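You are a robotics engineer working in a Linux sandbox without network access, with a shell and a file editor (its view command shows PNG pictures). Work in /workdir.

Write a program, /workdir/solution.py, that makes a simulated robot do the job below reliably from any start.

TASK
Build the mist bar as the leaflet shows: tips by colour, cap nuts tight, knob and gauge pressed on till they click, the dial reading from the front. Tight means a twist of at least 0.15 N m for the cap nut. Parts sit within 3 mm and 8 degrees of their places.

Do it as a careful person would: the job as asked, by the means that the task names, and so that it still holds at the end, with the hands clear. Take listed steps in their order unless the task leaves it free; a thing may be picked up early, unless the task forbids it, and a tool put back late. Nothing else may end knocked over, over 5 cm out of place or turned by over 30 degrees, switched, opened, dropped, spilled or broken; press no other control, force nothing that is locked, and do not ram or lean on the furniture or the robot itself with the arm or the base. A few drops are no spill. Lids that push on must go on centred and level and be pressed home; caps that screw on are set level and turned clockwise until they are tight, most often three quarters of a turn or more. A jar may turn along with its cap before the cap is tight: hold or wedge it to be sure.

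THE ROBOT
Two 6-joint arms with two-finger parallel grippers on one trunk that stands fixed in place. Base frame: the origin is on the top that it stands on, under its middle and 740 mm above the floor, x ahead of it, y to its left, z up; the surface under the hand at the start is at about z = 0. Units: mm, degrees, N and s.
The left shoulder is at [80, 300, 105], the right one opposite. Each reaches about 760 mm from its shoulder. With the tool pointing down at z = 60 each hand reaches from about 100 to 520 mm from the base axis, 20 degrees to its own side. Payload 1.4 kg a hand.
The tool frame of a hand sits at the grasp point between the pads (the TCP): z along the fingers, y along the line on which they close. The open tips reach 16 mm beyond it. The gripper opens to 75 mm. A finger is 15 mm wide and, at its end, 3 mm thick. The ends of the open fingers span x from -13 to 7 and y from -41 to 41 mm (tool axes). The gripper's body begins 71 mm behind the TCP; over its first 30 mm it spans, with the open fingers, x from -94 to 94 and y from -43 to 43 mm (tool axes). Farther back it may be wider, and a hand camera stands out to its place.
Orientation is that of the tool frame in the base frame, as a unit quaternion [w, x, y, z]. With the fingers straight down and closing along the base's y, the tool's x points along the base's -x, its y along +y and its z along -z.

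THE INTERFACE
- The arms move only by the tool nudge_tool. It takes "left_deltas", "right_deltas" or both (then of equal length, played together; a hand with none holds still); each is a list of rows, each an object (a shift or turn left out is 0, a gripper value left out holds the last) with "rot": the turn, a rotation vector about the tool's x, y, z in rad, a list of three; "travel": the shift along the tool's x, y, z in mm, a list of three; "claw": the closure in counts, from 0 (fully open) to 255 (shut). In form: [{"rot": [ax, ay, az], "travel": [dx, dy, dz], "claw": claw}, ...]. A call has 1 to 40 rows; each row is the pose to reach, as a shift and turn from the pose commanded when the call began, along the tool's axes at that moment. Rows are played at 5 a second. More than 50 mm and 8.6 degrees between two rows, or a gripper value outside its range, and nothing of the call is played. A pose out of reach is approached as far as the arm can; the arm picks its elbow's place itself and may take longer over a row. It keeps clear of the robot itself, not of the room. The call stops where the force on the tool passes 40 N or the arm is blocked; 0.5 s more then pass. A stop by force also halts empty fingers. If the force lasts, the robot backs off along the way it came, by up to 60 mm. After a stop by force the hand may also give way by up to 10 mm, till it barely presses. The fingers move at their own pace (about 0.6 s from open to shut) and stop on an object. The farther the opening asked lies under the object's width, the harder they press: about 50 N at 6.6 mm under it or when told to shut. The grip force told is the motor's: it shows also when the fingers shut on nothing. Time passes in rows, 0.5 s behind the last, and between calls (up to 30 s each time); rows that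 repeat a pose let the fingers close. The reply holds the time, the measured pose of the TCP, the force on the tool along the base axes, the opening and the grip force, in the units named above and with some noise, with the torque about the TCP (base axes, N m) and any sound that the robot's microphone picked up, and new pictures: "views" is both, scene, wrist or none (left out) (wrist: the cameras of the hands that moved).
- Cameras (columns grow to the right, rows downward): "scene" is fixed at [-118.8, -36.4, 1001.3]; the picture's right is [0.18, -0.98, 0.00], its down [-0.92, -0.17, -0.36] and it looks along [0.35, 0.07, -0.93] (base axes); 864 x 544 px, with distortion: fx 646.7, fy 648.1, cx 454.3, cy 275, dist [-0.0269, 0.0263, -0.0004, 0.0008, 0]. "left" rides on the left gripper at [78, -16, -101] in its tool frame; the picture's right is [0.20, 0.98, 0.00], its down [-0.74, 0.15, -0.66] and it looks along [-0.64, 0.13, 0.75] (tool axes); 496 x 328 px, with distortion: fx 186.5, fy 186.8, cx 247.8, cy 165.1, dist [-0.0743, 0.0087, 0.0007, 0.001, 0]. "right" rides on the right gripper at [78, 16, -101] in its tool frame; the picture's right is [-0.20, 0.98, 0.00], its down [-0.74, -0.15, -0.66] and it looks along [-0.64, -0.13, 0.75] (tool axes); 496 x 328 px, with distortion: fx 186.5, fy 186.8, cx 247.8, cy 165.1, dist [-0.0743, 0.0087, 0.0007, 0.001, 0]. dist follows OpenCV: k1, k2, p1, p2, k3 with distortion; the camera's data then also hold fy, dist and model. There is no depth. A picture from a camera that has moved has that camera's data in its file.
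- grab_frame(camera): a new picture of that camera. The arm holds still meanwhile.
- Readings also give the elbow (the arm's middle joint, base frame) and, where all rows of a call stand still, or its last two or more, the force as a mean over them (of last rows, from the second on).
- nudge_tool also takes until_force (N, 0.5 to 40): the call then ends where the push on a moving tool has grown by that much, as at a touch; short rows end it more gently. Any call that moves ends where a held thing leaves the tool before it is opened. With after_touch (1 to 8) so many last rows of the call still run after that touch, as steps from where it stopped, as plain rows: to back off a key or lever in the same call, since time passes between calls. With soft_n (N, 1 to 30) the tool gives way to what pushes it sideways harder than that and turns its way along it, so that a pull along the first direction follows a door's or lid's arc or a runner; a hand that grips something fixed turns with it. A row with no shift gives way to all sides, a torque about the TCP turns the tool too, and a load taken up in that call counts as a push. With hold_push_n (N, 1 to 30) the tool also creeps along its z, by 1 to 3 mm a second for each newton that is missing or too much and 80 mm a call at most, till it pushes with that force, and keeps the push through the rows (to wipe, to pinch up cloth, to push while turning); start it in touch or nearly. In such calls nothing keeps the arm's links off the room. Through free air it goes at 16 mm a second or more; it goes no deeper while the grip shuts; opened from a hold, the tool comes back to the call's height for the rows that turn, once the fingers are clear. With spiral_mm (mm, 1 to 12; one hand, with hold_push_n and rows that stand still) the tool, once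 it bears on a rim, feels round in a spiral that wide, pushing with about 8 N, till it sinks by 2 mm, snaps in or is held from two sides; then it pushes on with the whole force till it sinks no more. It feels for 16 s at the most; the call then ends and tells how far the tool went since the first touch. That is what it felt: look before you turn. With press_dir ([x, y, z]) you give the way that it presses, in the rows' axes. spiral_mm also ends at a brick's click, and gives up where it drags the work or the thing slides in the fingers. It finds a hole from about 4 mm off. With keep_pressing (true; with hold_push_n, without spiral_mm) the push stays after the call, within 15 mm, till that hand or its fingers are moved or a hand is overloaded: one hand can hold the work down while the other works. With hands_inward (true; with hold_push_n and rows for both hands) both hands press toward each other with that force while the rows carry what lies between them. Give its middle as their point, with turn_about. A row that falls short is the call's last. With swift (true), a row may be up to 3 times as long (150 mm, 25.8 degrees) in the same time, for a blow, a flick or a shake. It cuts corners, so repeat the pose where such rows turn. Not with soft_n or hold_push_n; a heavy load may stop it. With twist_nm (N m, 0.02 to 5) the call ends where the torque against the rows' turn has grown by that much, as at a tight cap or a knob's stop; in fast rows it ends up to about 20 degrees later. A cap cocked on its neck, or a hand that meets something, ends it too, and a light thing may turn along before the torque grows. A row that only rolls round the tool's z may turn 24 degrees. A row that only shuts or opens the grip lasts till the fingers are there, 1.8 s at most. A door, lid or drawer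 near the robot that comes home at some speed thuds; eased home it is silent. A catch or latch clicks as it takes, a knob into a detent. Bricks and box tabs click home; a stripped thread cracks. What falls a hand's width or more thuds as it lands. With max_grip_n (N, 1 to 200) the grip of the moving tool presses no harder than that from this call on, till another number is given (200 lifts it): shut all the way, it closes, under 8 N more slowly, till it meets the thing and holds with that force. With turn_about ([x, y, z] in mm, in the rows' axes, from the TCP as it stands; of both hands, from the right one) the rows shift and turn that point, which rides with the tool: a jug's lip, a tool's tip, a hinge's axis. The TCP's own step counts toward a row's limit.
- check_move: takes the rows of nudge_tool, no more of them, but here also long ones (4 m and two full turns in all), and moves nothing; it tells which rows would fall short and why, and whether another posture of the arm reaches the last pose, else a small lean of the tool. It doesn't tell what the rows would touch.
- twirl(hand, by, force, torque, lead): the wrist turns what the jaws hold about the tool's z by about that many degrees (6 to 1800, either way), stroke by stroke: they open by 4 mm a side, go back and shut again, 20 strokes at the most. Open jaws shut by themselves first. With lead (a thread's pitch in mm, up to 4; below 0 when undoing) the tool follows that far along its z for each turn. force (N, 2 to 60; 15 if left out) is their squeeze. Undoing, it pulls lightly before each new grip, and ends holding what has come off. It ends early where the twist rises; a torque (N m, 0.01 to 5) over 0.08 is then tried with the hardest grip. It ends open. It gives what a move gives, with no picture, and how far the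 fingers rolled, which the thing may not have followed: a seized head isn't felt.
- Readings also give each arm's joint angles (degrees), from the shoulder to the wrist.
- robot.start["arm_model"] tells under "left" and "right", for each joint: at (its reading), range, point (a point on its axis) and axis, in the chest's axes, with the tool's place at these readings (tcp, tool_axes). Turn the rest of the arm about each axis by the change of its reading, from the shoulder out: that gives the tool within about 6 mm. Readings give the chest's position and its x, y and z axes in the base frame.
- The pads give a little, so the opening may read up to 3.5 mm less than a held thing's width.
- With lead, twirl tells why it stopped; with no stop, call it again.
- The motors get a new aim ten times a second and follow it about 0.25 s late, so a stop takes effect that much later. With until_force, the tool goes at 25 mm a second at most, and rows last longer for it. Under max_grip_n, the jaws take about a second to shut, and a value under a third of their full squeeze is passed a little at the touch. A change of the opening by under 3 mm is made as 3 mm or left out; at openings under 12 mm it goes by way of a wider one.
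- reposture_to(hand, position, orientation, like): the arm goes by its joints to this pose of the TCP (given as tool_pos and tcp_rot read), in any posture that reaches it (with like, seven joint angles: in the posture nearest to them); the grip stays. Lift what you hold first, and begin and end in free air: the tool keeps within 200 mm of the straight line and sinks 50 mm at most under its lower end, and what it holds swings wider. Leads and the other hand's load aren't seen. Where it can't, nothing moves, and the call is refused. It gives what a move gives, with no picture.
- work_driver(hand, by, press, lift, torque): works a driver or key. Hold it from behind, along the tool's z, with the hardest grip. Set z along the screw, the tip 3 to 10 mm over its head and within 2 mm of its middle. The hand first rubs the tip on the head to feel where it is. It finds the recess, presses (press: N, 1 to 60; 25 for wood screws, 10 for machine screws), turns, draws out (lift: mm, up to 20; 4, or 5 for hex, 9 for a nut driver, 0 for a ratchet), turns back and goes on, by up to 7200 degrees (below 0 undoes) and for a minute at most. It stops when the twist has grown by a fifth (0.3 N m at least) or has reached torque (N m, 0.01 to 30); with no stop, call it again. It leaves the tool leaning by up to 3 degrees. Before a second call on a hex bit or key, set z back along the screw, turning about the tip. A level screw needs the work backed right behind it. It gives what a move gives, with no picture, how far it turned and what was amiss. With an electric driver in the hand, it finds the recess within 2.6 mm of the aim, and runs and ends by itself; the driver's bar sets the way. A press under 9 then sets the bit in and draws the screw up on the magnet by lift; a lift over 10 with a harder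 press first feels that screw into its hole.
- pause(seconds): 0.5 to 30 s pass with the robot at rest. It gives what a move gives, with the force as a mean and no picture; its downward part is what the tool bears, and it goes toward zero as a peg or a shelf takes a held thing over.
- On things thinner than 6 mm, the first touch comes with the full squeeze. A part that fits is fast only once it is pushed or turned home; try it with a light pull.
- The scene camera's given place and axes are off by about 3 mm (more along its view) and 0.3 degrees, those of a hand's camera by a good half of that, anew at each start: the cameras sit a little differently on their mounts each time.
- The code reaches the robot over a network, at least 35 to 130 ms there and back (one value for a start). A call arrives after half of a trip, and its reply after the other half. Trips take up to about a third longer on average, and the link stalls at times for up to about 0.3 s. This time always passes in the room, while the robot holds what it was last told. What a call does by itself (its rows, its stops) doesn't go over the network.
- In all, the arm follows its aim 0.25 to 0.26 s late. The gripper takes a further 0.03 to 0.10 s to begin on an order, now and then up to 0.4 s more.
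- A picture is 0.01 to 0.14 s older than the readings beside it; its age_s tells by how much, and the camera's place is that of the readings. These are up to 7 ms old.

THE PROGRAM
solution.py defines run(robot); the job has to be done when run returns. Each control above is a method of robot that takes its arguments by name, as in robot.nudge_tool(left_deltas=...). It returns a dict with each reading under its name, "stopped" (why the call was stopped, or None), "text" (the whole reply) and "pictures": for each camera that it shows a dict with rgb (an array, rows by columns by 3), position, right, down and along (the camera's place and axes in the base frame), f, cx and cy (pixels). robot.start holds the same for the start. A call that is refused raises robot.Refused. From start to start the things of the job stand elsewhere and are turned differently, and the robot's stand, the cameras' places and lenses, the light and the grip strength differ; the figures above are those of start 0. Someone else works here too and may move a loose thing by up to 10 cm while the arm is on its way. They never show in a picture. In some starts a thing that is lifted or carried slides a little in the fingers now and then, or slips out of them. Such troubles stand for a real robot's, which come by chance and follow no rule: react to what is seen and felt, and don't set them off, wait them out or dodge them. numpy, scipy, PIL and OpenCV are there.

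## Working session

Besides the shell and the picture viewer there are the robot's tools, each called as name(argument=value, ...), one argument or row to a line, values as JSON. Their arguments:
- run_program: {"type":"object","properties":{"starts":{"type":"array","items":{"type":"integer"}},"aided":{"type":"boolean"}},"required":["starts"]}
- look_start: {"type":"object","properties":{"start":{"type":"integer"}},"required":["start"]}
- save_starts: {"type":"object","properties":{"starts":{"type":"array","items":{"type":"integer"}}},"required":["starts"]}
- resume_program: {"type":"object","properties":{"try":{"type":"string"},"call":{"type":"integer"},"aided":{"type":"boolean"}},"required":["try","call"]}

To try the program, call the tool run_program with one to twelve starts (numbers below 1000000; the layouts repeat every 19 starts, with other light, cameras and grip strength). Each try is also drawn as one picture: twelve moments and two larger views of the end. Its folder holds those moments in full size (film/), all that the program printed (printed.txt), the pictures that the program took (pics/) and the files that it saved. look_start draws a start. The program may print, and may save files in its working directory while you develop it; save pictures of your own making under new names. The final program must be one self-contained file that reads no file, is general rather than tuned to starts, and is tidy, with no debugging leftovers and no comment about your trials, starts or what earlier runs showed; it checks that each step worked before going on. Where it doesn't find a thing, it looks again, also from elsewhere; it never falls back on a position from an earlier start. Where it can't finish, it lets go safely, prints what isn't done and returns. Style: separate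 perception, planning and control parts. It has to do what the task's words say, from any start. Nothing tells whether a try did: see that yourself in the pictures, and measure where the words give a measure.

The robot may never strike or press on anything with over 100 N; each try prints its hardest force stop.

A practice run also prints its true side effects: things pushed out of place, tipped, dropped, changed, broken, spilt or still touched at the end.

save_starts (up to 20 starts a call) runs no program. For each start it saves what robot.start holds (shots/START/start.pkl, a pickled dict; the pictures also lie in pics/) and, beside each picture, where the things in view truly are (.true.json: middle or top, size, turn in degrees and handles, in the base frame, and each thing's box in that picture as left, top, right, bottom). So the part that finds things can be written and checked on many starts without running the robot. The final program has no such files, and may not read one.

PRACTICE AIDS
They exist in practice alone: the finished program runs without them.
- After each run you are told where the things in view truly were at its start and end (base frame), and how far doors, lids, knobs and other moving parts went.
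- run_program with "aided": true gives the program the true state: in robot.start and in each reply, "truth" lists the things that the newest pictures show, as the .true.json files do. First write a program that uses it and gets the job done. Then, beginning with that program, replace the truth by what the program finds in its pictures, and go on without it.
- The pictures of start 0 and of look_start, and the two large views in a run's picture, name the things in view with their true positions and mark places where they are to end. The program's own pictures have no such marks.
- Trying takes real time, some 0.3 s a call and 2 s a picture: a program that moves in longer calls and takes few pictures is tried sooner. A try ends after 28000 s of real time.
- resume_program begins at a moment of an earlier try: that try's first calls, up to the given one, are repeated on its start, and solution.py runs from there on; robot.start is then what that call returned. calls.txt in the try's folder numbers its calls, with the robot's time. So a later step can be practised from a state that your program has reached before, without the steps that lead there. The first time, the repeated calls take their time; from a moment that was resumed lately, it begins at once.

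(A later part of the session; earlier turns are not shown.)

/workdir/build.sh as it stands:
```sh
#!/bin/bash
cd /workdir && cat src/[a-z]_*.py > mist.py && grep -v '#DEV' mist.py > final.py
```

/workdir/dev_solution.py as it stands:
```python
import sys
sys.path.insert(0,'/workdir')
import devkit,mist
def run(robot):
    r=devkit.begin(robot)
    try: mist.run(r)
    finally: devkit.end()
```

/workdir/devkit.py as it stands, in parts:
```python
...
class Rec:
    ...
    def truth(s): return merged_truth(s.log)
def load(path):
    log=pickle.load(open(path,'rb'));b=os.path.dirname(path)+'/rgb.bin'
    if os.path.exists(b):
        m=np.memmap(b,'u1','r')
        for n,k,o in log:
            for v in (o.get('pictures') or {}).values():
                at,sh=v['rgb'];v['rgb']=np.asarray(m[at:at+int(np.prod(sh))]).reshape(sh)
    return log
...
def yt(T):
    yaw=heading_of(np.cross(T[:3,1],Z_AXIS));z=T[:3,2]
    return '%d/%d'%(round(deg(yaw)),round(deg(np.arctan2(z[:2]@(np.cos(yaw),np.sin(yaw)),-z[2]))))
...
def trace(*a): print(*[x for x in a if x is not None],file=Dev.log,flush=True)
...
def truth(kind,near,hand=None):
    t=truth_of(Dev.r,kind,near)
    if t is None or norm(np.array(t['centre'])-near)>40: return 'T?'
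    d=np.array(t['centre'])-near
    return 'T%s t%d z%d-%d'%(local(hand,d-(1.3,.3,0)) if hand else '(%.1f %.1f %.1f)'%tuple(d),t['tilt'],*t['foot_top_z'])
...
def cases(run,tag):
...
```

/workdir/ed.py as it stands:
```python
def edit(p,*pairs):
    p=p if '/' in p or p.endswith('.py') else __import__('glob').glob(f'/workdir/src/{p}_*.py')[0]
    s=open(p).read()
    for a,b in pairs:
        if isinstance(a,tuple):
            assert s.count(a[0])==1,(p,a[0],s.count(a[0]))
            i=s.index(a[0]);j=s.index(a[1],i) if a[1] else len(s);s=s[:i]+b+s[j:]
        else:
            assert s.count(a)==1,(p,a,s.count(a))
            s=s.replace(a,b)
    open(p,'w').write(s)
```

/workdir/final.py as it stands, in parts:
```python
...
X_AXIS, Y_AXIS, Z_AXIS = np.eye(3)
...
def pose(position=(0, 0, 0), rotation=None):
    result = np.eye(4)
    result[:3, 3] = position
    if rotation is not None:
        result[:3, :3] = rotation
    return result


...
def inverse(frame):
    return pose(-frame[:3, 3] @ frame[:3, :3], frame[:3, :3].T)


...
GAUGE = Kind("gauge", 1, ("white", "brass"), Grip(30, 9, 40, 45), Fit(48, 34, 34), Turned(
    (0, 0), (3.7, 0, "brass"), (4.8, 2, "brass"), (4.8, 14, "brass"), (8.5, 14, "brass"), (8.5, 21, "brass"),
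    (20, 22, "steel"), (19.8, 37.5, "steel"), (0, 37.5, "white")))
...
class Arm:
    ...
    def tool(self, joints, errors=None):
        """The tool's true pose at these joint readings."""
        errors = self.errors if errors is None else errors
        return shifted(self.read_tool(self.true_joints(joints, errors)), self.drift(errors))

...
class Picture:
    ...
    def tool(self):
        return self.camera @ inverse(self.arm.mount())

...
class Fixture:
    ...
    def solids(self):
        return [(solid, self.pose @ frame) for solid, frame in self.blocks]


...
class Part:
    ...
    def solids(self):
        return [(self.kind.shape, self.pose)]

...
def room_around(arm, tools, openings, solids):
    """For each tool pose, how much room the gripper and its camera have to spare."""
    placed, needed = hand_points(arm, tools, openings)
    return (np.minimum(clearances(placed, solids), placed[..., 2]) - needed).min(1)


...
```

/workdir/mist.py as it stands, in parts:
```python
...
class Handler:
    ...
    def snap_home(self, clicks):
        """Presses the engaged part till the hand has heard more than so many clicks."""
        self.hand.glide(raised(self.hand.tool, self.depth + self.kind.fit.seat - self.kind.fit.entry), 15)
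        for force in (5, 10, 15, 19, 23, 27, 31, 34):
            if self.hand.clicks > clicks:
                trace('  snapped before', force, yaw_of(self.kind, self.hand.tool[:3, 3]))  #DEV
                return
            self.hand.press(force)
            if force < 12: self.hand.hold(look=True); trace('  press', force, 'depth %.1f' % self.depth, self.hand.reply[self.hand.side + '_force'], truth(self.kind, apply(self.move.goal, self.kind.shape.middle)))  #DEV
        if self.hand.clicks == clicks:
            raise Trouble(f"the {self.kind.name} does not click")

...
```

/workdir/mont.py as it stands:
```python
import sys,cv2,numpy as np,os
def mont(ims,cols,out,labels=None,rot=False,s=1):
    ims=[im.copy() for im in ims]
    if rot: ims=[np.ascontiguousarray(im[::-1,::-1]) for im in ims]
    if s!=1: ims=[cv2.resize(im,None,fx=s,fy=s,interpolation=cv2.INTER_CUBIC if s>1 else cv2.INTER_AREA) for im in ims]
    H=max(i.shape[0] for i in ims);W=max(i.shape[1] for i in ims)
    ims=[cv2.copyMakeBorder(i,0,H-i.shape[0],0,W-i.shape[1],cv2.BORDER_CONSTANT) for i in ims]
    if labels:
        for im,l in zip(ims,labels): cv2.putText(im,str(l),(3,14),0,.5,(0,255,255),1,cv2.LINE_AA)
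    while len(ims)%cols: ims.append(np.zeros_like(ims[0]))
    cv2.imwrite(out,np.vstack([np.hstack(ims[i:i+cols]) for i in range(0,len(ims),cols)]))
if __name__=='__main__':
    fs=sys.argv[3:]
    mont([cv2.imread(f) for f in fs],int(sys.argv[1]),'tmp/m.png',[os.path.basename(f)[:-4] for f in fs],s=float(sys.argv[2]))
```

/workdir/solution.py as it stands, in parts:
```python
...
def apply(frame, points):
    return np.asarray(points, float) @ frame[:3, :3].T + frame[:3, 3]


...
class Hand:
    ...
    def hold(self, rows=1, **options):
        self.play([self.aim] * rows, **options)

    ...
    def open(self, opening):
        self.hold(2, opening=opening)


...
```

View /workdir/tmp/m.png

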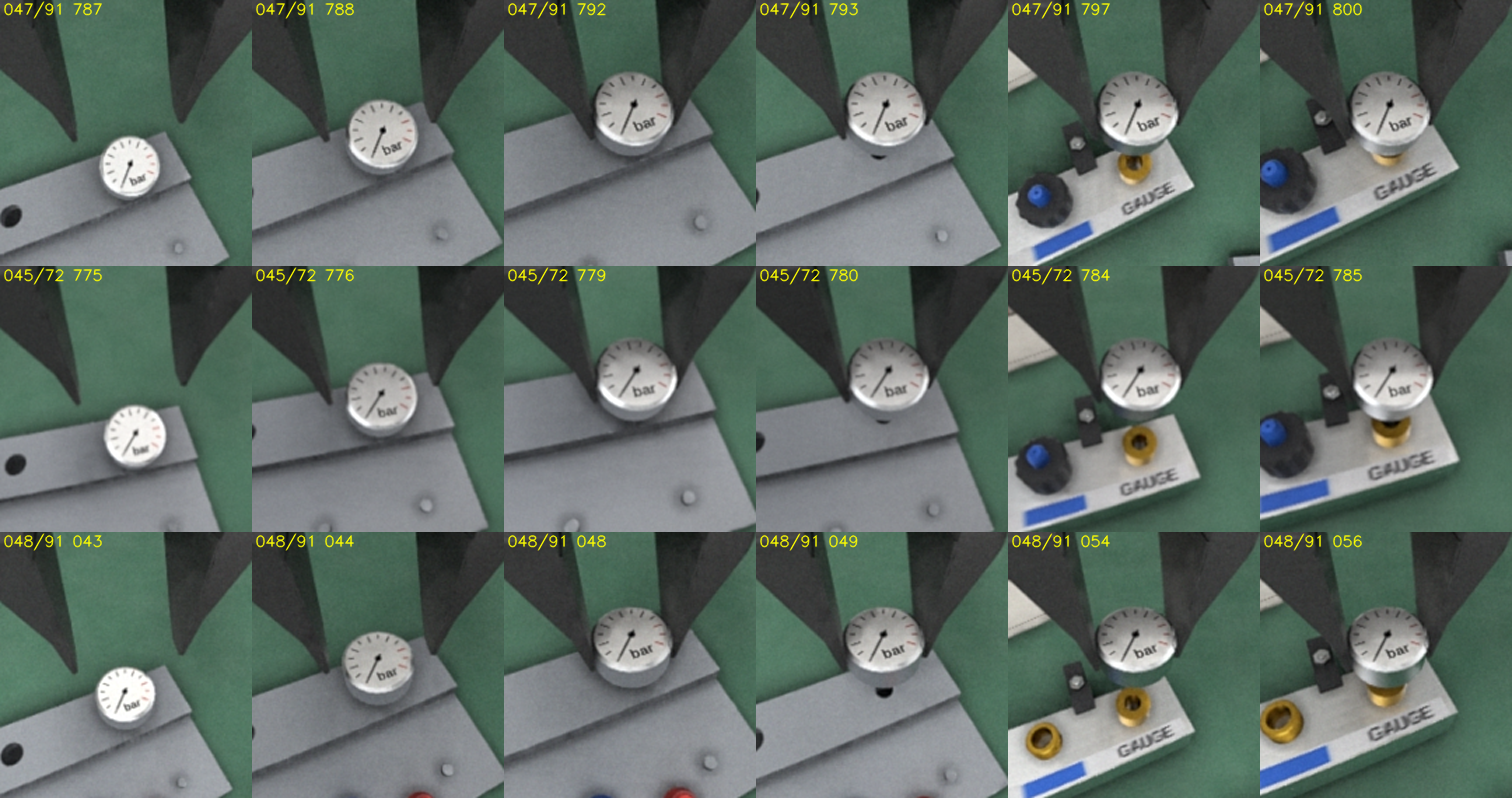

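```bash
cd /workdir; sed -n 779,848p final.py; sed -n 1008,1128p final.py; sed -n 1323,1452p final.py
```

```text
def pivot(frame, point, axis):
    """The step of a frame that turns it about an axis through a point, by the axis' length."""
    return np.r_[np.cross(axis, frame[:3, 3] - point), axis]


# =============================================================================
# Perception: finding the bar and calibrating the arms
# =============================================================================

@dataclass(eq=False)
class Fixture:
    """Something on the table that is not to be moved."""
    blocks: list   # solids, each with its pose in the fixture's frame
    pose: np.ndarray
    layout: BoardLayout = None

    def solids(self):
        return [(solid, self.pose @ frame) for solid, frame in self.blocks]


@dataclass(eq=False)
class Mark:
    """A point of a thing (or, with no thing, of the tool) and where a picture shows it."""
    thing: object
    point: np.ndarray
    picture: Picture
    pixel: np.ndarray
    precision: np.ndarray


def adjust(marks, rounds=4):
    """Fits the arms' errors, each picture's joint play and the things' places to the marks."""
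    pictures = list(dict.fromkeys(mark.picture for mark in marks))
    arms = list(dict.fromkeys(picture.arm for picture in pictures))
    things = list(dict.fromkeys(mark.thing for mark in marks if mark.thing))
    spreads = [Arm.ERROR_SPREAD] * len(arms) + [Arm.PLAY] * len(pictures) + [np.array([30, 30, 0.2])] * len(things)
    ends = np.cumsum([len(spread) for spread in spreads])
    slots = {owner: np.arange(end - len(spread), end)
             for owner, spread, end in zip(arms + pictures + things, spreads, ends)}
    for _ in range(rounds):
        normal = np.diag(np.concatenate(spreads) ** -2.0)
        pull = -normal @ np.concatenate([arm.errors for arm in arms] + [picture.play for picture in pictures]
                                        + [np.zeros(3 * len(things))])
        for arm in arms:
            own = [picture for picture in pictures if picture.arm is arm]
            for picture, variants in zip(own, varied_poses(arm, own)):
                for mark in (mark for mark in marks if mark.picture is picture):
                    miss, slopes = mark_slopes(mark, *variants)
                    weight = mark.precision / (1 + miss @ mark.precision @ miss / 9)
                    used = np.concatenate([slots[owner] for owner in (arm, picture, mark.thing) if owner])
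                    normal[np.ix_(used, used)] += slopes.T @ weight @ slopes
                    pull[used] += slopes.T @ weight @ miss
        step = np.linalg.solve(normal, pull)
        for arm in arms:
            arm.errors = arm.errors + step[slots[arm]]
        for picture in pictures:
            picture.play = picture.play + step[slots[picture]]
        for thing in things:
            x, y, yaw = step[slots[thing]]
            thing.pose = moved(thing.pose, np.array([x, y, 0, 0, 0, yaw]))


def varied_poses(arm, pictures):
    """For each picture, the tool's and the mount's poses: as they are, then with each unknown varied."""
    joints = np.array([picture.joints + picture.play for picture in pictures])
    errors = arm.errors + DELTA * np.eye(len(arm.errors) + 1, len(arm.errors), -1)
    tools = [arm.tool(joints, each) for each in errors] + [arm.tool(joints + each) for each in DELTA * np.eye(6)]
    mounts = np.array([arm.mount(each) for each in errors] + [arm.mount()] * 6)
    return [(each, mounts) for each in np.stack(tools, 1)]



@dataclass(eq=False)
class Part:
    kind: Kind
    pose: np.ndarray
    score: float = 0.0
    origin: "Part" = None  # in a plan, the real part that is to be brought to this pose

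    @property
    def middle(self):
        return apply(self.pose, self.kind.shape.middle)

    @property
    def axis(self):
        return self.pose[:3, 2]

    @property
    def upright(self):
        return self.axis[2] > 0.95

    @property
    def keyed(self):
        """Whether its turn about its axis is known and has to be kept track of."""
        return self.kind is GAUGE and self.upright

    def solids(self):
        return [(self.kind.shape, self.pose)]

    def rims(self):
        return apply(self.pose, self.kind.shape.edges(1000 * Z_AXIS, 4)[0])


POOR_SCORE, FAIR_SCORE, GOOD_SCORE, SURE_SCORE = 0.45, 0.7, 1.1, 1.35  # of sightings
score_of = itemgetter(0)
POINTING_ERROR = 0.5   # pixels by which a calibrated picture may be off
LOWEST_VIEW = rad(22)  # a flatter line of sight tells too little about where a thing is on the table


def nearest_views(pictures, point, solids, count):
    """The pictures with the closest clear view down on a point."""
    def clear(picture):
        way = point - picture.eye
        return (unit(way)[2] < -np.sin(LOWEST_VIEW) and picture.lens.shows(picture.pixels(point), 8)
                and nearest_hit(picture.eye, unit(way)[None], solids + picture.gripper())[0] > norm(way) - 15)
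    return list(itertools.islice(filter(clear, sorted(pictures, key=lambda picture: norm(picture.eye - point))), count))


def best_shift(sightings, spread, error=POINTING_ERROR):
    """The shift of the things sighted that fits the sightings best, if it is about as large as `spread`."""
    shift = np.zeros(3)
    for tolerance in (np.inf, 9, 9):
        normal, pull = np.diag(np.array(spread, float) ** -2), np.zeros(3)
        for seen in sightings:
            pixel, slopes = jacobian(seen.picture.pixels, seen.point + shift)
            weight, miss = np.linalg.inv(np.linalg.inv(seen.precision) + error ** 2 * np.eye(2)), seen.pixel - pixel
            weight /= 1 + miss @ weight @ miss / tolerance
            normal, pull = normal + slopes.T @ weight @ slopes, pull + slopes.T @ weight @ (miss + slopes @ shift)
        shift = np.linalg.solve(normal, pull)
    return shift


def located(part, views, solids, reach, propped=False):
    """The part, shifted by up to `reach` mm along the table to where the pictures show it, and scored there.

    A part that is propped on an edge may also be higher or lower, and lean another way.
    """
    def sightings(frame, reach):
        found = [sight(view, shape, frame, solids + view.gripper(),
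                       int(np.ceil(reach / view.mm_per_pixel(part.middle)))) for view in views]
        return [seen for seen in found if seen]

    shape = part.kind.shape
    fair = [seen for seen in sightings(part.pose, reach) if seen.score > FAIR_SCORE]
    if not fair:
        return Part(part.kind, part.pose)
    frame = shifted(part.pose, best_shift(fair, (30, 30, 5 if propped else 0.01)))
    motions = np.vstack([np.eye(3, 6), *(pivot(frame, apply(frame, shape.middle), 0.2 * axis) for axis in np.eye(3))])
    if propped:
        frame = fitted([seen.picture for seen in fair], shape, frame, solids, motions)
    elif abs(part.axis[2]) < 0.9:
        frame = fitted([fair[0].picture], shape, frame, solids, motions[[0, 1, 5]])
    scores = sorted((seen.score for seen in sightings(frame, 0.5)), reverse=True)
    return Part(part.kind, frame, float(np.mean(scores[:max(2, len(scores) - 1)] or 0)))


def look_alikes(part):
    """The poses that a lying part is easily mistaken for: shifted along its length, or turned end for end."""
    along = unit(part.axis * (1, 1, 0)) * part.kind.shape.bound
    return [Part(part.kind, pose(part.middle + share * along, turn(yaw * Z_AXIS)) @ shifted(part.pose, -part.middle))
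            for yaw in (0, np.pi) for share in (-0.6, -0.3, 0, 0.3, 0.6)]


def face_brightness(picture, frame, height, points):
    """The picture's brightness at some rows and columns of points on a part's flat face."""
    pixels = picture.pixels(apply(frame, np.insert(points, 2, height, axis=-1)))
    return cv2.remap(smoothed(picture)[0].mean(2), pixels.astype("f4"), None, cv2.INTER_LINEAR)


def socket_evidence(kind, views):
    """How much some views, each a picture with the part's pose in it, speak for its dark socket being at its foot."""
    radii, evidence = (0.7 * kind.socket, (kind.socket + kind.shape.radius) / 2), 0.0
    rings = np.multiply.outer(radii, HEADINGS[:, :2])
    for (picture, frame), (height, side) in itertools.product(views, ((0, -1), (kind.shape.top, 1))):
        facing = side * unit(apply(inverse(frame), picture.eye) - height * Z_AXIS)[2]
        if facing > 0.3:
            inside, outside = np.median(face_brightness(picture, frame, height, rings), 1) + 1
            evidence += side * facing * (min(inside / outside, 1) - 0.75)
    return evidence


def dial_turn(views):
    """The turn about the gauge's axis that takes its x to the top of the dial, from pictures with its pose in them."""
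    angles, reach, gap, evidence = rad(np.arange(-180, 180)), 19, 0.5, 0
    marks = np.array([DIAL_MARKS @ turn(-angle * Z_AXIS)[:2, :2] for angle in angles])
    cells = (marks[:, None] + square_grid(2, gap).reshape(-1, 1, 2) + reach) / gap
    for picture, frame in views:
        grey = face_brightness(picture, frame, GAUGE.shape.top, square_grid(reach, gap))
        darkness = np.sqrt((1 - grey / (cv2.morphologyEx(grey, cv2.MORPH_CLOSE, np.ones((13, 13))) + 1)).clip(0))
        evidence = evidence + ndimage.map_coordinates(darkness, np.moveaxis(cells, -1, 0), order=1).mean(-1).max(-1)
    return flat_pose(0, 0, angles[ndimage.gaussian_filter1d(evidence, 1.5, mode="wrap").argmax()])
    def seats(self, kind):
        """The places where the boards hold parts of a kind."""
        return [apply(board.pose, seat) for board in self.boards for owner, seat in board.layout.seats if owner is kind]

    def floor_at(self, point):
        """The height of the level surface on which a part would rest at a point."""
        flats = [solid for solid in self.fixed_solids() if isinstance(solid[0], Convex)]
        rays = unit(np.array([(x, y, -1000.0) for x in (-3, 3) for y in (-3, 3)]))  # a foot may overhang an edge
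        return max(0.0, 1000 - nearest_hit(np.r_[point[:2], 1000], rays, flats).min())

    def poses_at(self, kind, point, colour):
        """The poses in which a part may rest at a point, with its surface of a colour there or else its middle."""
        shape, floor = kind.shape, self.floor_at(point)
        along = shape.rims_of(colour)[:, 1].mean() - shape.middle[2] if colour else 0
        rotations = [(turn(yaw * Z_AXIS) @ turn(lean * Y_AXIS), height) for lean, height in shape.rests()
                     for yaw in rad(np.arange(0, 360, 24) if np.sin(lean) > 0.1 else [0])]
        return [pose(np.r_[point[:2] - along * rotation[:2, 2], floor + height] - rotation @ shape.middle, rotation)
                for rotation, height in rotations]

    def examine(self, kind, point, pictures, colour=None, likely_axis=Z_AXIS):
        """The best reading of the pictures as a part of this kind near a point."""
        def checked(part, reach, propped=False):
            return located(part, nearest_views(pictures, part.middle, solids, 5), solids, reach, propped)

        solids = self.solids()
        parts = [checked(Part(kind, pose(seat)), 5) for seat in self.seats(kind) if flat_distance(seat, point) < 14]
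        if parts and parts[0].score > SURE_SCORE:
            return parts[0]
        views, reach = nearest_views(pictures, point, solids, 1), max(8, 0.7 * kind.shape.radius)
        guesses = [located(Part(kind, frame), views, solids, reach) for frame in self.poses_at(kind, point, colour)]
        guesses.sort(key=lambda part: (abs(part.axis[2]) < 0.99, -part.score))
        parts += [checked(part, 5) for part in guesses[:4]]
        best = max(parts, key=lambda part: part.score)
        if best.score > FAIR_SCORE and abs(best.axis[2]) < 0.9:
            parts += [checked(part, 3) for part in look_alikes(best)]
        best = max(parts, key=lambda part: part.score + 0.08 * part.axis @ likely_axis)
        if POOR_SCORE < best.score < SURE_SCORE and self.is_near_edge(best):
            propped = checked(checked(checked(best, 8, True), 4, True), 2, True)
            if propped.score > max(best.score + 0.15, GOOD_SCORE) and abs(self.gap_under(propped)) < 3:
                return propped
        return best

    def is_near_edge(self, part):
        sides = part.kind.shape.bound * np.array([X_AXIS, Y_AXIS, -X_AXIS, -Y_AXIS])
        return np.ptp([self.floor_at(point) for point in part.middle + sides]) > 2

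    def gap_under(self, part):
        """How far a part is from touching the table or a fixture; less than 0 where it would cut into one."""
        return min(part.rims()[:, 2].min(), clearances(part.rims(), self.fixed_solids()).min())


class Hold:
    """A part between the fingers. Its `frame` is its pose in the tool's frame."""

    SWINGS = rad([-45, -30, -20, -13, -7, 7, 13, 20, 30, 45])

    def __init__(self, picture, part):
        self.kind, self.height_known = part.kind, False
        frame, pinch = inverse(picture.tool) @ part.pose, part.kind.grip.height * Z_AXIS
        axis = unit(frame[:3, 2] * (1, 0, 1))  # the pads square it up
        if part.keyed:
            rotation = turn_onto(frame[:3, 2], axis) @ frame[:3, :3]
        else:
            rotation = np.c_[np.cross(Y_AXIS, axis), Y_AXIS, axis]
        self.frame = pose(apply(frame, pinch), rotation) @ pose(-pinch)

    def corners(self):
        """Points that enclose the part, in the tool's frame."""
        shape = self.kind.shape
        sides = -shape.radius, shape.radius
        return apply(self.frame, list(itertools.product(sides, sides, (shape.bottom, shape.top))))

    def swing(self, tool, frame, angle):
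        """The step by which the part swings about the line between the pads."""
        return pivot(frame, apply(frame, self.kind.grip.height * Z_AXIS), angle * tool[:3, 1])

    def fit(self, picture, frame, solids, slide, swing):
        """The pose near `frame` that the picture shows, if the part may slide and swing by about so much."""
        tool = picture.tool
        shifts = np.c_[np.diag([0.7, 0.4, slide]) @ tool[:3, :3].T, np.zeros((3, 3))]
        return fitted([picture], self.kind.shape, frame, solids, np.vstack([shifts, self.swing(tool, frame, swing)]))

    def follow_slip(self, picture, solids):
        """Takes note of any slide or swing in the fingers. Tells whether the picture shows the part."""
        tool, shape, others = picture.tool, self.kind.shape, solids + picture.gripper()

        def reading(angle, reach):
            frame = moved(tool @ self.frame, self.swing(tool, tool @ self.frame, angle))
            seen = sight(picture, shape, frame, others, reach) if reach else None
            if seen:
                frame = shifted(frame, best_shift([seen], (1, 1, 2)))
            frame = self.fit(picture, frame, solids, 0.7, 0.02 if angle else 1e-4)
            doubt = (0.35 if self.kind in TIPS.values() else 0.12) * bool(angle) + 0.4 * abs(angle) + 0.01 * reach
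            return match(picture, shape, frame, others) - doubt, frame

        readings = [reading(0, 0), reading(0, 4)] + [reading(angle, 0) for angle in self.SWINGS]
        if max(readings, key=score_of)[0] < FAIR_SCORE:
            readings += [reading(angle, 12) for angle in (0, *self.SWINGS)]
        score, frame = max(readings, key=score_of)
        step = step_between(tool @ self.frame, frame)
        if score < POOR_SCORE:
            return False
        self.frame = inverse(tool) @ frame
        self.height_known &= norm(step[:3]) < 1.5 and norm(step[3:]) < 0.05
        return True

    def seen_in(self, picture, solids):
        """The part's pose as the picture shows it; None if it is not there."""
        seen = sight(picture, self.kind.shape, picture.tool @ self.frame, solids + picture.gripper(), 3)
        in_place = seen and seen.score > FAIR_SCORE and norm(seen.pixel - picture.pixels(seen.point)) < 2
        if in_place or self.follow_slip(picture, solids):
            return self.fit(picture, picture.tool @ self.frame, solids, 0.3, 0.02)
        return None

    def stands_at(self, picture, frame, height):
        """Takes note of the true height of the part's foot, which one camera can't tell from its distance."""
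        ray = unit(frame[:3, 3] - picture.eye)
        foot = frame[:3, 3] + ray * (height - frame[2, 3]) / ray[2]
        self.frame = pose(apply(inverse(picture.tool), foot), self.frame[:3, :3])
        self.height_known = True


# =============================================================================
# Planning: grasps, detours over the table, and paths
# =============================================================================

DOWNWARD = np.diag([-1.0, 1.0, -1.0])
TRAVEL_HEIGHT = 88.0          # of the lowest point of the hand and of what it holds
FITTING_TILTS, OTHER_TILTS = rad([0, -10, 10, 20, 30]), rad([-39, -36, -24, -12, 0, 12, 24, 36, 42, 46])
STROKE = SPINS[:7]            # the turns through which the hand goes back between two grips of a cap nut
```

```bash
cd /workdir; python - <<'E'
from ed import edit
edit('i',("""            if force < 12: self.hand.hold(look=True); trace('  press', force, 'depth %.1f' % self.depth, self.hand.reply[self.hand.side + '_force'], truth(self.kind, apply(self.move.goal, self.kind.shape.middle)))  #DEV
""","""            if force < 12: trace('  press', force, 'depth %.1f' % self.depth)  #DEV
"""))
E
./build.sh; df -h /workdir | tail -1; sed -n 110,200p devkit.py | cut -c1-230; cp dev_solution.py solution.py
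```

```text
/dev/vda        252G   24G   58G  30% /
        return f
def calibrated(path,n=27):
    log,hands,pics=replay(path);sv=[p for p in pics if p.call<n]
    sc=Scene([h.arm for h in hands.values()]);sc.calibrate(sv);sc.find_fixtures(sv);sc.find_parts(sv);sc.refine_calibration(sv)
    return log,hands,{p.call:p for p in pics},sc

class Dev: r=None;log=None;shots=[];cap=2600;notes=[]
def trace(*a): print(*[x for x in a if x is not None],file=Dev.log,flush=True)
def local(hand,v):
    y=unit(hand.tool[:3,1]*(1,1,0));x=np.cross(y,Z_AXIS);return '(%.1f %.1f %.1f)'%(v@x,v@y,v[2])
def truth(kind,near,hand=None):
    t=truth_of(Dev.r,kind,near)
    if t is None or norm(np.array(t['centre'])-near)>40: return 'T?'
    d=np.array(t['centre'])-near
    return 'T%s t%d z%d-%d'%(local(hand,d-(1.3,.3,0)) if hand else '(%.1f %.1f %.1f)'%tuple(d),t['tilt'],*t['foot_top_z'])
def snap(hand,items,c,tag):
    im=np.ascontiguousarray(draw(hand.look(),items,4,c,36));cv2.putText(im,tag,(3,18),0,.7,(0,255,255),1,cv2.LINE_AA);Dev.shots.append(im)
def shot(h,port): snap(h.hand,[(h.kind.shape,h.shown[0])],h.shown[0][:3,3],h.kind.name[:6]+' %d'%len(Dev.r.log))
def keep(tag,**k): Dev.notes.append(pickle.loads(pickle.dumps(dict(tag=tag,call=len(Dev.r.log)-1,**k))))
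def calls(): return len(Dev.r.log)
def yaw_of(kind,near):
    t=truth_of(Dev.r,kind,near);return t and 'yaw %d'%t['yaw']
def heard(hand): return hand.reply['text'].partition('heard:')[2].split('\n')[0]
def begin(robot):
    Dev.r=Rec(robot);Dev.log=open('log.txt','w')
    for f in(trace,local,truth,shot,snap,yt,calls,yaw_of,heard,keep): setattr(mist,f.__name__,f)
    return Dev.r
def end():
    Dev.r.save();pickle.dump(Dev.notes,open('notes.pkl','wb'))
    if Dev.shots: mont(Dev.shots,10,'shots.png',s=.5)

def holds(run):
    """each hold of a run: dict with kind, note, and the list of (picture, note, truth)"""
    log=load(f'/workdir/runs/{run}/log.pkl');notes=pickle.load(open(f'/workdir/runs/{run}/notes.pkl','rb'));out=[]
    def pic(h,i):
        while not (log[i][2].get('pictures') or {}).get(h.side): i-=1
        h.take_in(log[i][2]);h.picture.call=i;return h.picture
    for n in notes:
        if n['tag']=='hold':
            h=Hand(Fake(log[0][2]),n['side']);h.arm.errors=n['errors'];kind=KINDS[n['kind']]
            sc=Scene([h.arm]);sc.bar=Fixture([(b,pose()) for b in BAR_BLOCKS]+list(zip(PORT_SHAPES,map(pose,PORT_PLACES))),n['bar'])
            sc.stacks=[[Part(KINDS[k],p) for k,p in s] for s in n['stacks']]
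            out.append(dict(run=run,kind=kind,note=n,scene=sc,hand=h,seq=[],log=log))
        elif n['tag']!='seen': continue
        p=pic(h,n['call'])
        if out[-1]['seq'] and out[-1]['seq'][-1][0].call==p.call: continue
        c=apply(p.tool@n['grip'],kind.shape.middle)
        T=[t for t in log[p.call][2].get('truth') or [] if NAME.get(t['name']) is kind and norm(np.array(t['centre'])-c)<40]
        out[-1]['seq'].append((p,n,min(T,key=lambda t:norm(np.array(t['centre'])-c)) if T else None))
    return out

def scene_state(sc):
    P=lambda ps:[(KINDS.index(p.kind),p.pose) for p in ps]
    return dict(bar=sc.bar.pose,leaf=sc.leaflet and sc.leaflet.pose,boards=[(b.pose,BOARD_LAYOUTS.index(b.layout)) for b in sc.boards],loose=P(sc.loose),stacks=[P(s) for s in sc.stacks])
def scene_from(d,arms):
    sc=Scene(arms);P=lambda ps:[Part(KINDS[i],p,1.5) for i,p in ps]
    sc.bar=Fixture([(b,pose()) for b in BAR_BLOCKS]+list(zip(PORT_SHAPES,map(pose,PORT_PLACES))),d['bar']);sc.leaflet=d['leaf'] is not None and Fixture([(LEAFLET_BLOCK,pose())],d['leaf'])
    sc.boards=[Fixture(BOARD_BLOCKS+BOARD_LAYOUTS[i].pegs,p,BOARD_LAYOUTS[i]) for p,i in d['boards']];sc.loose=P(d['loose']);sc.stacks=[P(s) for s in d['stacks']]
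    return sc
def case(tag,h,**k):
    h.hand.look()
    keep(tag,kind=KINDS.index(h.kind),side=h.hand.side,errors=h.hand.arm.errors,scene=scene_state(h.scene),part=h.move.part.pose,frame=h.hold and h.hold.frame,move=id(h),**k)
_begin=begin
def begin(robot):
    r=_begin(robot);mist.case=case;return r
def cases(run,tag):
    log=load(f'/workdir/runs/{run}/log.pkl');hands={s:Hand(Fake(log[0][2]),s) for s in('left','right')}
    for n in pickle.load(open(f'/workdir/runs/{run}/notes.pkl','rb')):
        if n['tag'] not in tag.split() or 'scene' not in n: continue
        h=hands[n['side']];h.arm.errors=n['errors'];i=n['call'];h.take_in(log[i][2]);p=h.picture;p.call=i;kind=KINDS[n['kind']]
        sc=scene_from(n['scene'],[x.arm for x in hands.values()])
        part=Part(kind,n['part'] if n['frame'] is None else p.tool@n['frame']);sc.loose=[x for x in sc.loose if norm(x.pose-n['part'])>1e-6]
        T=[t for t in log[i][2].get('truth') or [] if NAME.get(t['name']) is kind and norm(np.array(t['centre'])-part.middle)<45]
        yield p,part,sc,min(T,key=lambda t:norm(np.array(t['centre'])-part.middle)) if T else None,n
```

run_program(
  starts=[72,91],
  aided=true,
)

```text
start 72: the program ran to its end; ended at 1644 s after 921 calls; force stops 0; side effects: none; picture: runs/049_start72/film.png
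truly, at the start (base frame, mm): green strainer middle [155.0, 194.0, 18.0], turned -177.0 degrees; black seal middle [232.0, 245.0, 14.0], turned -90.0 degrees; red spray tip middle [155.0, -241.0, 13.0], turned -152.0 degrees; green strainer middle [195.0, 9.0, 18.0], turned 89.0 degrees; black seal middle [232.0, 190.0, 14.0], turned -90.0 degrees; yellow spray tip middle [176.0, -65.0, 9.0], turned -82.0 degrees; green strainer middle [375.0, 212.0, 18.0], turned -165.0 degrees; black seal middle [232.0, 135.0, 14.0], turned -90.0 degrees; blue spray tip middle [179.0, -216.0, 13.0], turned -115.0 degrees; brass valve spool middle [160.0, 131.0, 19.0], turned -12.0 degrees; cap nut middle [291.0, 54.0, 13.0], turned -100.0 degrees; cap nut middle [283.0, 1.0, 13.0], turned -76.0 degrees; cap nut middle [288.0, -67.0, 13.0], turned -75.0 degrees; orange valve knob middle [392.0, 276.0, 9.0], turned -105.0 degrees; pressure gauge middle [216.0, -278.0, 23.0], turned -115.0 degrees; strainer board middle [258.0, 190.0, 9.0], turned -90.0 degrees
truly, at the end (base frame, mm): blue spray tip middle [377.0, -70.0, 66.0], turned 121.0 degrees; cap nut middle [377.0, -70.0, 51.0], turned -142.0 degrees; cap nut middle [377.0, -10.0, 51.0], turned -130.0 degrees; pressure gauge middle [377.0, -135.0, 53.0], turned -89.0 degrees; tip board middle [208.0, -230.0, 7.0], turned -115.0 degrees; leaflet middle [586.0, 108.0, 133.0], turned -80.0 degrees
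Trying again, as the seal jams.
Trying again, as the gauge does not click.

start 91: the program ran to its end; ended at 1437 s after 839 calls; force stops 0; side effects: none; picture: runs/049_start91/film.png
truly, at the start (base frame, mm): red spray tip middle [155.0, -241.0, 13.0], turned -152.0 degrees; green strainer middle [195.0, 9.0, 18.0], turned 89.0 degrees; yellow spray tip middle [176.0, -65.0, 9.0], turned -82.0 degrees; green strainer middle [375.0, 212.0, 18.0], turned -165.0 degrees; black seal middle [232.0, 135.0, 14.0], turned -90.0 degrees; blue spray tip middle [179.0, -216.0, 13.0], turned -115.0 degrees; brass valve spool middle [160.0, 131.0, 19.0], turned -12.0 degrees; cap nut middle [291.0, 54.0, 13.0], turned -100.0 degrees; cap nut middle [283.0, 1.0, 13.0], turned -76.0 degrees; cap nut middle [288.0, -67.0, 13.0], turned -75.0 degrees; orange valve knob middle [392.0, 276.0, 9.0], turned -105.0 degrees; pressure gauge middle [216.0, -278.0, 23.0], turned -115.0 degrees; strainer board middle [258.0, 190.0, 9.0], turned -90.0 degrees; tip board middle [208.0, -230.0, 7.0], turned -115.0 degrees; leaflet middle [586.0, 108.0, 133.0], turned -80.0 degrees
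truly, at the end (base frame, mm): blue spray tip middle [377.0, -70.0, 66.0], turned 106.0 degrees; cap nut middle [377.0, -70.0, 51.0], turned -176.0 degrees; orange valve knob middle [377.0, 115.0, 57.0], turned -120.0 degrees; pressure gauge middle [377.0, -135.0, 53.0], turned -90.0 degrees; tip board middle [208.0, -230.0, 7.0], turned -115.0 degrees; strainer board middle [258.0, 190.0, 9.0], turned -90.0 degrees; leaflet middle [586.0, 108.0, 133.0], turned -80.0 degrees
Trying again, as the gauge can't be set down the way it is held.
```

```bash
cd /workdir; cp bak/final_044.py solution.py; python - <<'E'
import pickle,glob
for d in sorted(glob.glob('runs/049_*')):
    L=pickle.load(open(d+'/log.pkl','rb'));last=None;lasti=0
    for i,(n,k,o) in enumerate(L):
        for t in o.get('truth') or []:
            if t['name']=='pressure gauge':
                s=(round(t['tilt']/3),[round(v/2) for v in t['centre']])
                if s!=last and t['centre'][2]<26: print(d[5:],lasti,i,t['tilt'],t['centre'])
                last=s;lasti=i
E
for d in runs/049_*; do echo == $d; grep -a " tip . " $d/log.txt | cut -c1-130; grep -a -A50 "^gauge" $d/log.txt | grep -a -v "take tries\|seen_on" | cut -c1-110 | head -24; done
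```

```text
049_start72 0 0 0 [216.0, -278.0, 23.0]
049_start72 319 320 5 [215.0, -278.0, 23.0]
049_start72 320 321 16 [213.0, -278.0, 23.0]
049_start72 321 322 12 [214.0, -278.0, 23.0]
049_start72 851 852 2 [289.0, -367.0, 19.0]
049_start72 854 855 0 [288.0, -366.0, 19.0]
049_start72 894 895 1 [289.0, -367.0, 19.0]
049_start91 0 0 0 [216.0, -278.0, 23.0]
049_start91 218 219 2 [216.0, -278.0, 23.0]
049_start91 219 220 16 [213.0, -278.0, 23.0]
049_start91 220 221 12 [214.0, -278.0, 23.0]
049_start91 774 775 2 [290.0, -369.0, 20.0]
049_start91 777 778 0 [290.0, -368.0, 19.0]
== runs/049_start72
red tip 1 right -15/-12 60/-12 cost 5.2 [ 154.7  -241.92   12.89] -> [224. -32.   0.] call 315
red tip 1 left -60/10 -30/10 cost 1.6 [224.72 -32.18   8.9 ] -> [376.6   49.68  57.  ] call 341
yellow tip 2 right 60/10 45/10 cost 1.6 [175.09 -64.74   8.9 ] -> [376.7  -10.32  57.  ] call 371
blue tip 3 right 105/0 -15/0 cost 4.5 [ 179.03 -217.08   12.89] -> [376.79 -70.32  57.  ] call 401
gauge 4 right -26/0 0/0 cost 0.1 [ 215.7  -279.55   22.75] -> [ 376.9  -135.32   34.  ] call 785
   track 1.83 (-4.3 -2.0 -0.0) T(3.0 1.5 0.2) t12 z0-47
   track 1.60 (-0.1 0.5 -0.0) T(2.9 0.9 0.2) t12 z0-47
   track 1.35 (-4.3 1.0 -0.0) T(6.3 -1.9 0.2) t12 z0-47
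   track 1.16 (5.1 -0.2 0.0) T(1.8 0.5 0.2) t12 z0-47
   track 1.38 (-5.1 -0.7 -0.0) T(6.7 -1.1 0.2) t12 z0-47
   track 1.27 (5.3 1.1 0.0) T(1.4 0.3 0.2) t12 z0-47
   track 1.38 (-5.3 -0.1 -0.0) T(6.2 -2.0 0.2) t12 z0-47
   track 1.25 (5.0 -0.4 0.0) T(1.9 0.5 0.2) t12 z0-47
  closed 39.4 mid [ 2.05 -0.23 19.48] T(1.9 0.5 0.2) t12 z0-46
   slip? 1.07/1.07 [-1.22  0.08 -0.02] 0 T(5.2 -1.3 0.2) t12 z30-76
   slip? 1.10/1.10 [0.02 0.03 0.13] -0 T(4.9 -1.2 2.1) t12 z83-129
  carry -4/0 804
   slip? 1.06/1.06 [-0.11 -0.03  0.1 ] -0 T(4.8 -1.8 2.6) t12 z55-100
   slip? 1.06/1.06 [-0.14 -0.03  0.05] -0 T(5.6 -1.3 2.2) t12 z49-95
  dial -0.1 yaw -91
   slip? 1.06/1.06 [-0.04 -0.03  0.07] -0 T(5.6 -1.3 2.3) t12 z49-95
   slip? 1.04/1.04 [ 0.01 -0.02  0.14] -0 T(5.0 -1.0 2.3) t11 z47-93
   slip? 1.03/1.03 [-0.06 -0.02  0.14] -0 T(5.9 -1.7 2.6) t11 z47-93
   slip? 1.04/1.04 [-0.04 -0.02  0.07] -0 T(6.0 -2.1 2.5) t11 z47-93
   hover 3 (-0.8 -4.1 -1.4) lean 1 T(3.7 -0.4 1.9) t11 z47-93
   slip? 1.05/1.05 [ 0.05  0.04 -0.08] -0 T(5.4 -2.1 3.0) t11 z44-90
   slip? 1.05/1.05 [ 0.03  0.01 -0.06] -0 T(5.5 -2.1 2.9) t11 z44-90
   rim z 2.2 then (-0.6 -4.3 0.0) T(4.1 -0.8 0.3) t11 z44-90
== runs/049_start91
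red tip 1 right -15/-12 60/-12 cost 7.7 [ 154.95 -242.48   12.89] -> [224. -32.   0.] call 214
red tip 1 left -60/10 -30/10 cost 1.6 [224.32 -32.21   8.9 ] -> [376.51  49.97  57.  ] call 238
yellow tip 2 right 60/10 45/10 cost 1.6 [175.1  -65.26   8.9 ] -> [376.64 -10.03  57.  ] call 269
blue tip 3 right 105/0 -30/0 cost 4.5 [ 179.17 -217.17   12.89] -> [376.77 -70.03  57.  ] call 302
gauge 4 right -25/0 0/0 cost 0.1 [ 216.03 -279.12   22.75] -> [ 376.92 -135.03   34.  ] call 688
   track 1.82 (-5.0 -1.5 -0.0) T(3.2 0.5 0.3) t12 z0-47
   track 1.56 (1.0 1.1 0.0) T(1.8 -0.1 0.3) t12 z0-47
   track 1.52 (-0.6 -0.0 -0.0) T(2.3 -0.4 0.3) t12 z0-47
  closed 39.6 mid [-0.31 -0.15 18.49] T(2.3 -0.4 0.3) t12 z0-47
   slip? 1.10/1.15 [ 0.42 -1.41  0.9 ] -0 T(2.4 0.7 1.7) t12 z30-76
   slip? 1.22/1.22 [-0.07 -0.02  0.2 ] -0 T(2.3 -0.1 3.1) t12 z84-130
  carry -4/0 702
  dial 0.1 yaw -91
   hover 2 (-0.7 -4.1 -1.5) lean 1 T(-0.3 1.0 3.7) t12 z49-95
   rim z 3.4 then (1.2 -3.8 0.2) T(2.3 1.3 0.5) t11 z44-91
   hover 2 (-0.3 0.0 -2.6) lean 0 T(2.4 0.9 0.6) t12 z47-93
  peck 0.5 [-2.0, -0.7, 1.7]
   rim z 0.4 then (-1.3 0.1 0.1) T(1.6 0.9 0.4) t11 z44-90
   hover 3 (0.7 -0.3 -2.1) lean 0 T(1.5 0.4 0.2) t11 z46-92
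  peck 0.3 [-0.7, 0.2, 2.9]
   rim z 0.0 then (0.7 -0.0 0.1) T(1.3 0.6 0.4) t11 z44-90
   hover 2 (-0.1 0.1 -1.9) lean 0 T(1.6 0.8 -0.7) t11 z45-91
  peck 0.4 [-5.0, -2.7, 0.0]
   rim z 0.0 then (-0.4 0.1 0.1) T(1.1 0.8 0.4) t10 z45-90
   hover 1 (1.4 -0.3 -2.2) lean 1 T(1.8 1.4 -0.9) t10 z46-91
  peck 0.6 [-1.7, -2.3, 1.2]
   rim z 0.3 then (0.9 -0.0 0.1) T(1.3 0.6 0.4) t10 z45-89
   hover 2 (-2.5 -0.7 -2.3) lean 1 T(2.1 1.2 -0.1) t11 z46-91
```

```bash
cd /workdir; sed -n 366,397p final.py; sed -n 1463,1496p final.py; sed -n 1545,1582p final.py;  sed -n 1606,1627p final.py; grep -a -A12 "^red tip 1 right" runs/049_start91/log.txt | cut -c1-110; python - <<'E'
from devkit import *
for run,rng in (('049_start91',range(216,224)),):
    log=load(f'runs/{run}/log.pkl')
    ims=[]
    for p,part,sc,t,n in cases(run,'track closed'):
        if p.call in rng:
            g=[x for x in sc.loose if x.kind is GAUGE][0]
            print(p.call,p.tool[:3,3],yt(p.tool),'op',p.opening,'gauge in tool',apply(inverse(p.tool),g.pose[:3,3]+37.5*Z_AXIS),'room',room_around(p.arm,p.tool[None],(p.opening,),g.solids()), log[p.call][2]['right_force'])
            ims.append(np.ascontiguousarray(p.rgb[...,::-1]))
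    mont(ims[:4],2,'tmp/m.png',rot=True,s=1.2)
E
```

```text
TABLE_HALF_WIDTH = 600  # the bar is in the table's middle
MAST, ARM_BASE = cylinder(52, 1000), (cylinder(56, 160), box((-37, 37), (-101, 101), (0, 4)))

# The gripper, in the tool's frame. A finger's pad lies in the plane y = 0.
FINGER_REACH = 16.0
FINGER_END = [(7, 0, FINGER_REACH), (-8, 0, FINGER_REACH)]  # what touches first; the tips look a little smaller
FINGERTIP = [(6.6, 0, 14.8), (-4.8, 0, 15), (6.6, 2.7, 14.8), (-4.8, 2.7, 15),
             (6.6, 0, -12), (-27, 0, -12), (6.8, 7.3, -12), (-12, 7.3, -12)]
FINGER_SHANK = FINGERTIP[4:] + [(7, 0, -62), (-76, 0, -62), (7, 28, -62), (-76, 14, -62)]
FINGERS = {side: [Convex(np.array(corners) * (1, side, 1)) for corners in (FINGERTIP, FINGER_SHANK)]
           for side in (-1, 1)}
GRIPPER_BLOCKS = [box((-94, 8), (-45, 45), (-145, -69)), box((-100, 12), (-55, 55), (-260, -145))]
CAMERA_BLOCK = box((-16, 16), (-16, 16), (-26, 4))  # in the camera's frame


def gripper_solids(opening):
    """The gripper's solids, each with its pose in the tool's frame."""
    fingers = [(piece, pose(side * opening / 2 * Y_AXIS)) for side in FINGERS for piece in FINGERS[side]]
    return fingers + [(block, pose()) for block in GRIPPER_BLOCKS]


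class Arm:
    """The joints of one arm, and how its true pose differs from what its motors read.

    `errors` holds the offset of each joint, the TCP's remaining shift in the
    start posture, the shift and turn of the camera on its mount, and how much
    more than usual the big joints and the wrist sag under the arm's weight.
    """

    OFFSETS, SHIFT, MOUNT, SOFTNESS = slice(0, 6), slice(6, 9), slice(9, 15), slice(15, 17)
    ERROR_SPREAD = np.r_[rad([0.5, 0.4, 0.4, 3.5, 2.5, 2.0]), [2.5] * 3, [1.7] * 3, [rad(0.17)] * 3, 0.3, 0.3]

@lru_cache(maxsize=None)
def gripper_points(openings):
    """Points that cover the gripper at some openings, and the extra room that each should have."""
    pieces = [(piece.surface(gap) + side * opening / 2 * Y_AXIS, room) for opening in openings for side in FINGERS
              for piece, gap, room in zip(FINGERS[side], (5, 11), (0, 1))]
    pieces += [(block.surface(30), 5) for block in GRIPPER_BLOCKS]
    clouds, rooms = zip(*pieces)
    return np.vstack(clouds), np.repeat(rooms, [len(cloud) for cloud in clouds])


def hand_points(arm, tools, openings):
    """For each tool pose, points that cover the gripper and its camera; and the extra room that each should have."""
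    points, needed = gripper_points(openings)
    camera = apply(arm.nominal_mount, CAMERA_BLOCK.corners)
    placed = np.vstack([points, camera]) @ np.swapaxes(tools[..., :3, :3], -1, -2) + tools[..., None, :3, 3]
    return placed, np.r_[needed, [5] * len(camera)]


def room_around(arm, tools, openings, solids):
    """For each tool pose, how much room the gripper and its camera have to spare."""
    placed, needed = hand_points(arm, tools, openings)
    return (np.minimum(clearances(placed, solids), placed[..., 2]) - needed).min(1)


def room_to_own_arm(arm, tools, shoulders, elbows):
    """For each posture, how far the hand is from its own upper arm and base."""
    placed, needed = hand_points(arm, tools, (30,))
    spans, points = (elbows - shoulders)[..., None, :], placed - shoulders[..., None, :]
    shares = ((points * spans).sum(-1) / (spans ** 2).sum(-1)).clip(0, 1)
    upper = norm(points - shares[..., None] * spans, axis=-1) - 40
    return (np.minimum(upper, ARM_BASE[0].distance(placed - arm.base)) - needed).min(-1)


def fingertip_height(tool):
    return apply(tool, FINGER_END)[:, 2].min()


def grasp_at(kind, stance, tilt, floor):
    """The tool's pose for taking a part, with the fingertips as deep as the floor allows."""
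    rotation = pointing(heading_of(stance[:3, 1]) - np.pi / 2, tilt)
    pinch = apply(stance, kind.grip.height * Z_AXIS)
    setback = -np.clip(14 * tilt, -6, 6) if kind is SEAL else kind.grip.setback  # only the lower corners reach a seal
    tool = pose(pinch + rotation @ (setback, 0, kind.grip.depth - FINGER_REACH), rotation)
    lowest = max(floor + 1, pinch[2] - kind.grip.depth)
    return shifted(tool, (lowest - fingertip_height(tool)) * rotation[:, 2] / rotation[2, 2])


def leaning(shape, frame, angle):
    """A part's pose, turned about its y and set on the table."""
    frame = frame @ pose(rotation=turn(angle * Y_AXIS))
    radii, heights = shape.profile.T
    return raised(frame, (radii * norm(frame[:2, 2]) - heights * frame[2, 2]).max() - frame[2, 3])


def safe_lean(shape):
    """A lean from which a part surely falls back onto its foot."""
    return 0.5 * np.arctan2(shape.foot_radius, shape.weight_height)


@dataclass
class Move:
    """One hand takes a part and brings it to another pose."""
    arm: Arm
    part: Part
    grasp: np.ndarray     # the tool's pose when it takes the part
    opening: float        # of the fingers as they come down
    goal: np.ndarray      # the part's pose at the end
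    release: np.ndarray   # the tool's pose there
    cost: float


        return costs

    def grasps(self, part, arm, tilts):
        """For each way of holding the part, the best grasp, as (grip, tool pose, opening, cost).

        The grip is the tool's pose in the part's frame.
        """
        kind, solids, floor = part.kind, self.scene.solids(without=part), self.scene.floor_at(part.middle)
        frames, flange = stances(part.pose), [(kind.flange, part.pose)] if kind.flange else []
        groups = [frames] if len(frames) > 2 and not part.keyed else [[frame] for frame in frames]
        for group, tilt in itertools.product(groups, tilts):
            tools = np.array([grasp_at(kind, frame, tilt, floor) for frame in group])
            openings = [kind.grip.width + spare for spare in (14, 8)]
            costs = np.array([pose_costs(arm, tools, (opening, kind.grip.width), solids + flange) + extra
                              for opening, extra in zip(openings, (0, 1.5))])
            costs += view_costs(arm, tools, part.middle, solids) + self.distrust(kind, arm, tools)
            width, best = np.unravel_index(costs.argmin(), costs.shape)
            if np.isfinite(costs.min()):
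                grip = inverse(part.pose if part.keyed else group[best]) @ tools[best]
                yield grip, tools[best], openings[width], costs.min()

    def release(self, part, arm, grip, goal, lean=0.0):
red tip 1 right -15/-12 60/-12 cost 7.7 [ 154.95 -242.48   12.89] -> [224. -32.   0.] call 214
   track 1.68 (-0.5 -0.1 -0.0) T(0.6 1.4 0.1) t0 z4-22
   track 1.62 (-0.3 0.2 -0.0) T(0.8 1.1 0.1) t0 z4-22
  floor 7.0 err 3.1 [3.5, -0.9, 3.8]
   track 1.59 (-0.1 -0.4 0.0) T(1.0 1.5 -3.0) t0 z4-22
   track 1.51 (-0.8 0.8 -0.0) T(1.6 0.6 -3.0) t0 z4-22
  take tries 2 miss [-0.09  0.39 -0.47]
  closed 9.8 mid [-1.   -0.33 16.25] T(1.6 -0.4 -2.0) t0 z5-23
   slip? 1.55/1.55 [-0.11  0.13  0.13] -0 T(1.9 0.2 -1.9) t0 z35-53
   slip? 1.47/1.47 [-0.16  0.08  0.26] -0 T(0.7 0.7 -0.5) t2 z86-105
  carry 60/-13 230
  put down 1.7 [0. 0. 1.] T(0.7 0.2 0.1) t0 z0-18
red tip 1 left -60/10 -30/10 cost 1.6 [224.32 -32.21   8.9 ] -> [376.51  49.97  57.  ] call 238
217 [ 155.85 -243.47  102.57] -15/-12 op 24.7 gauge in tool [-78.75 -18.62  45.54] room [25.] [-0.6, -0.2, 0.3]
218 [ 155.41 -243.56   50.11] -15/-12 op 24.7 gauge in tool [-68.03 -18.81  -5.66] room [18.35] [0.0, 0.3, 0.8]
221 [ 159.08 -242.97   31.37] -15/-12 op 24.7 gauge in tool [-60.96 -20.27 -22.93] room [6.32] [1.0, 1.0, -1.9]
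222 [ 156.09 -242.65   31.89] -15/-13 op 24.7 gauge in tool [-63.62 -19.87 -23.93] room [6.18] [-0.8, 0.0, -0.1]
```

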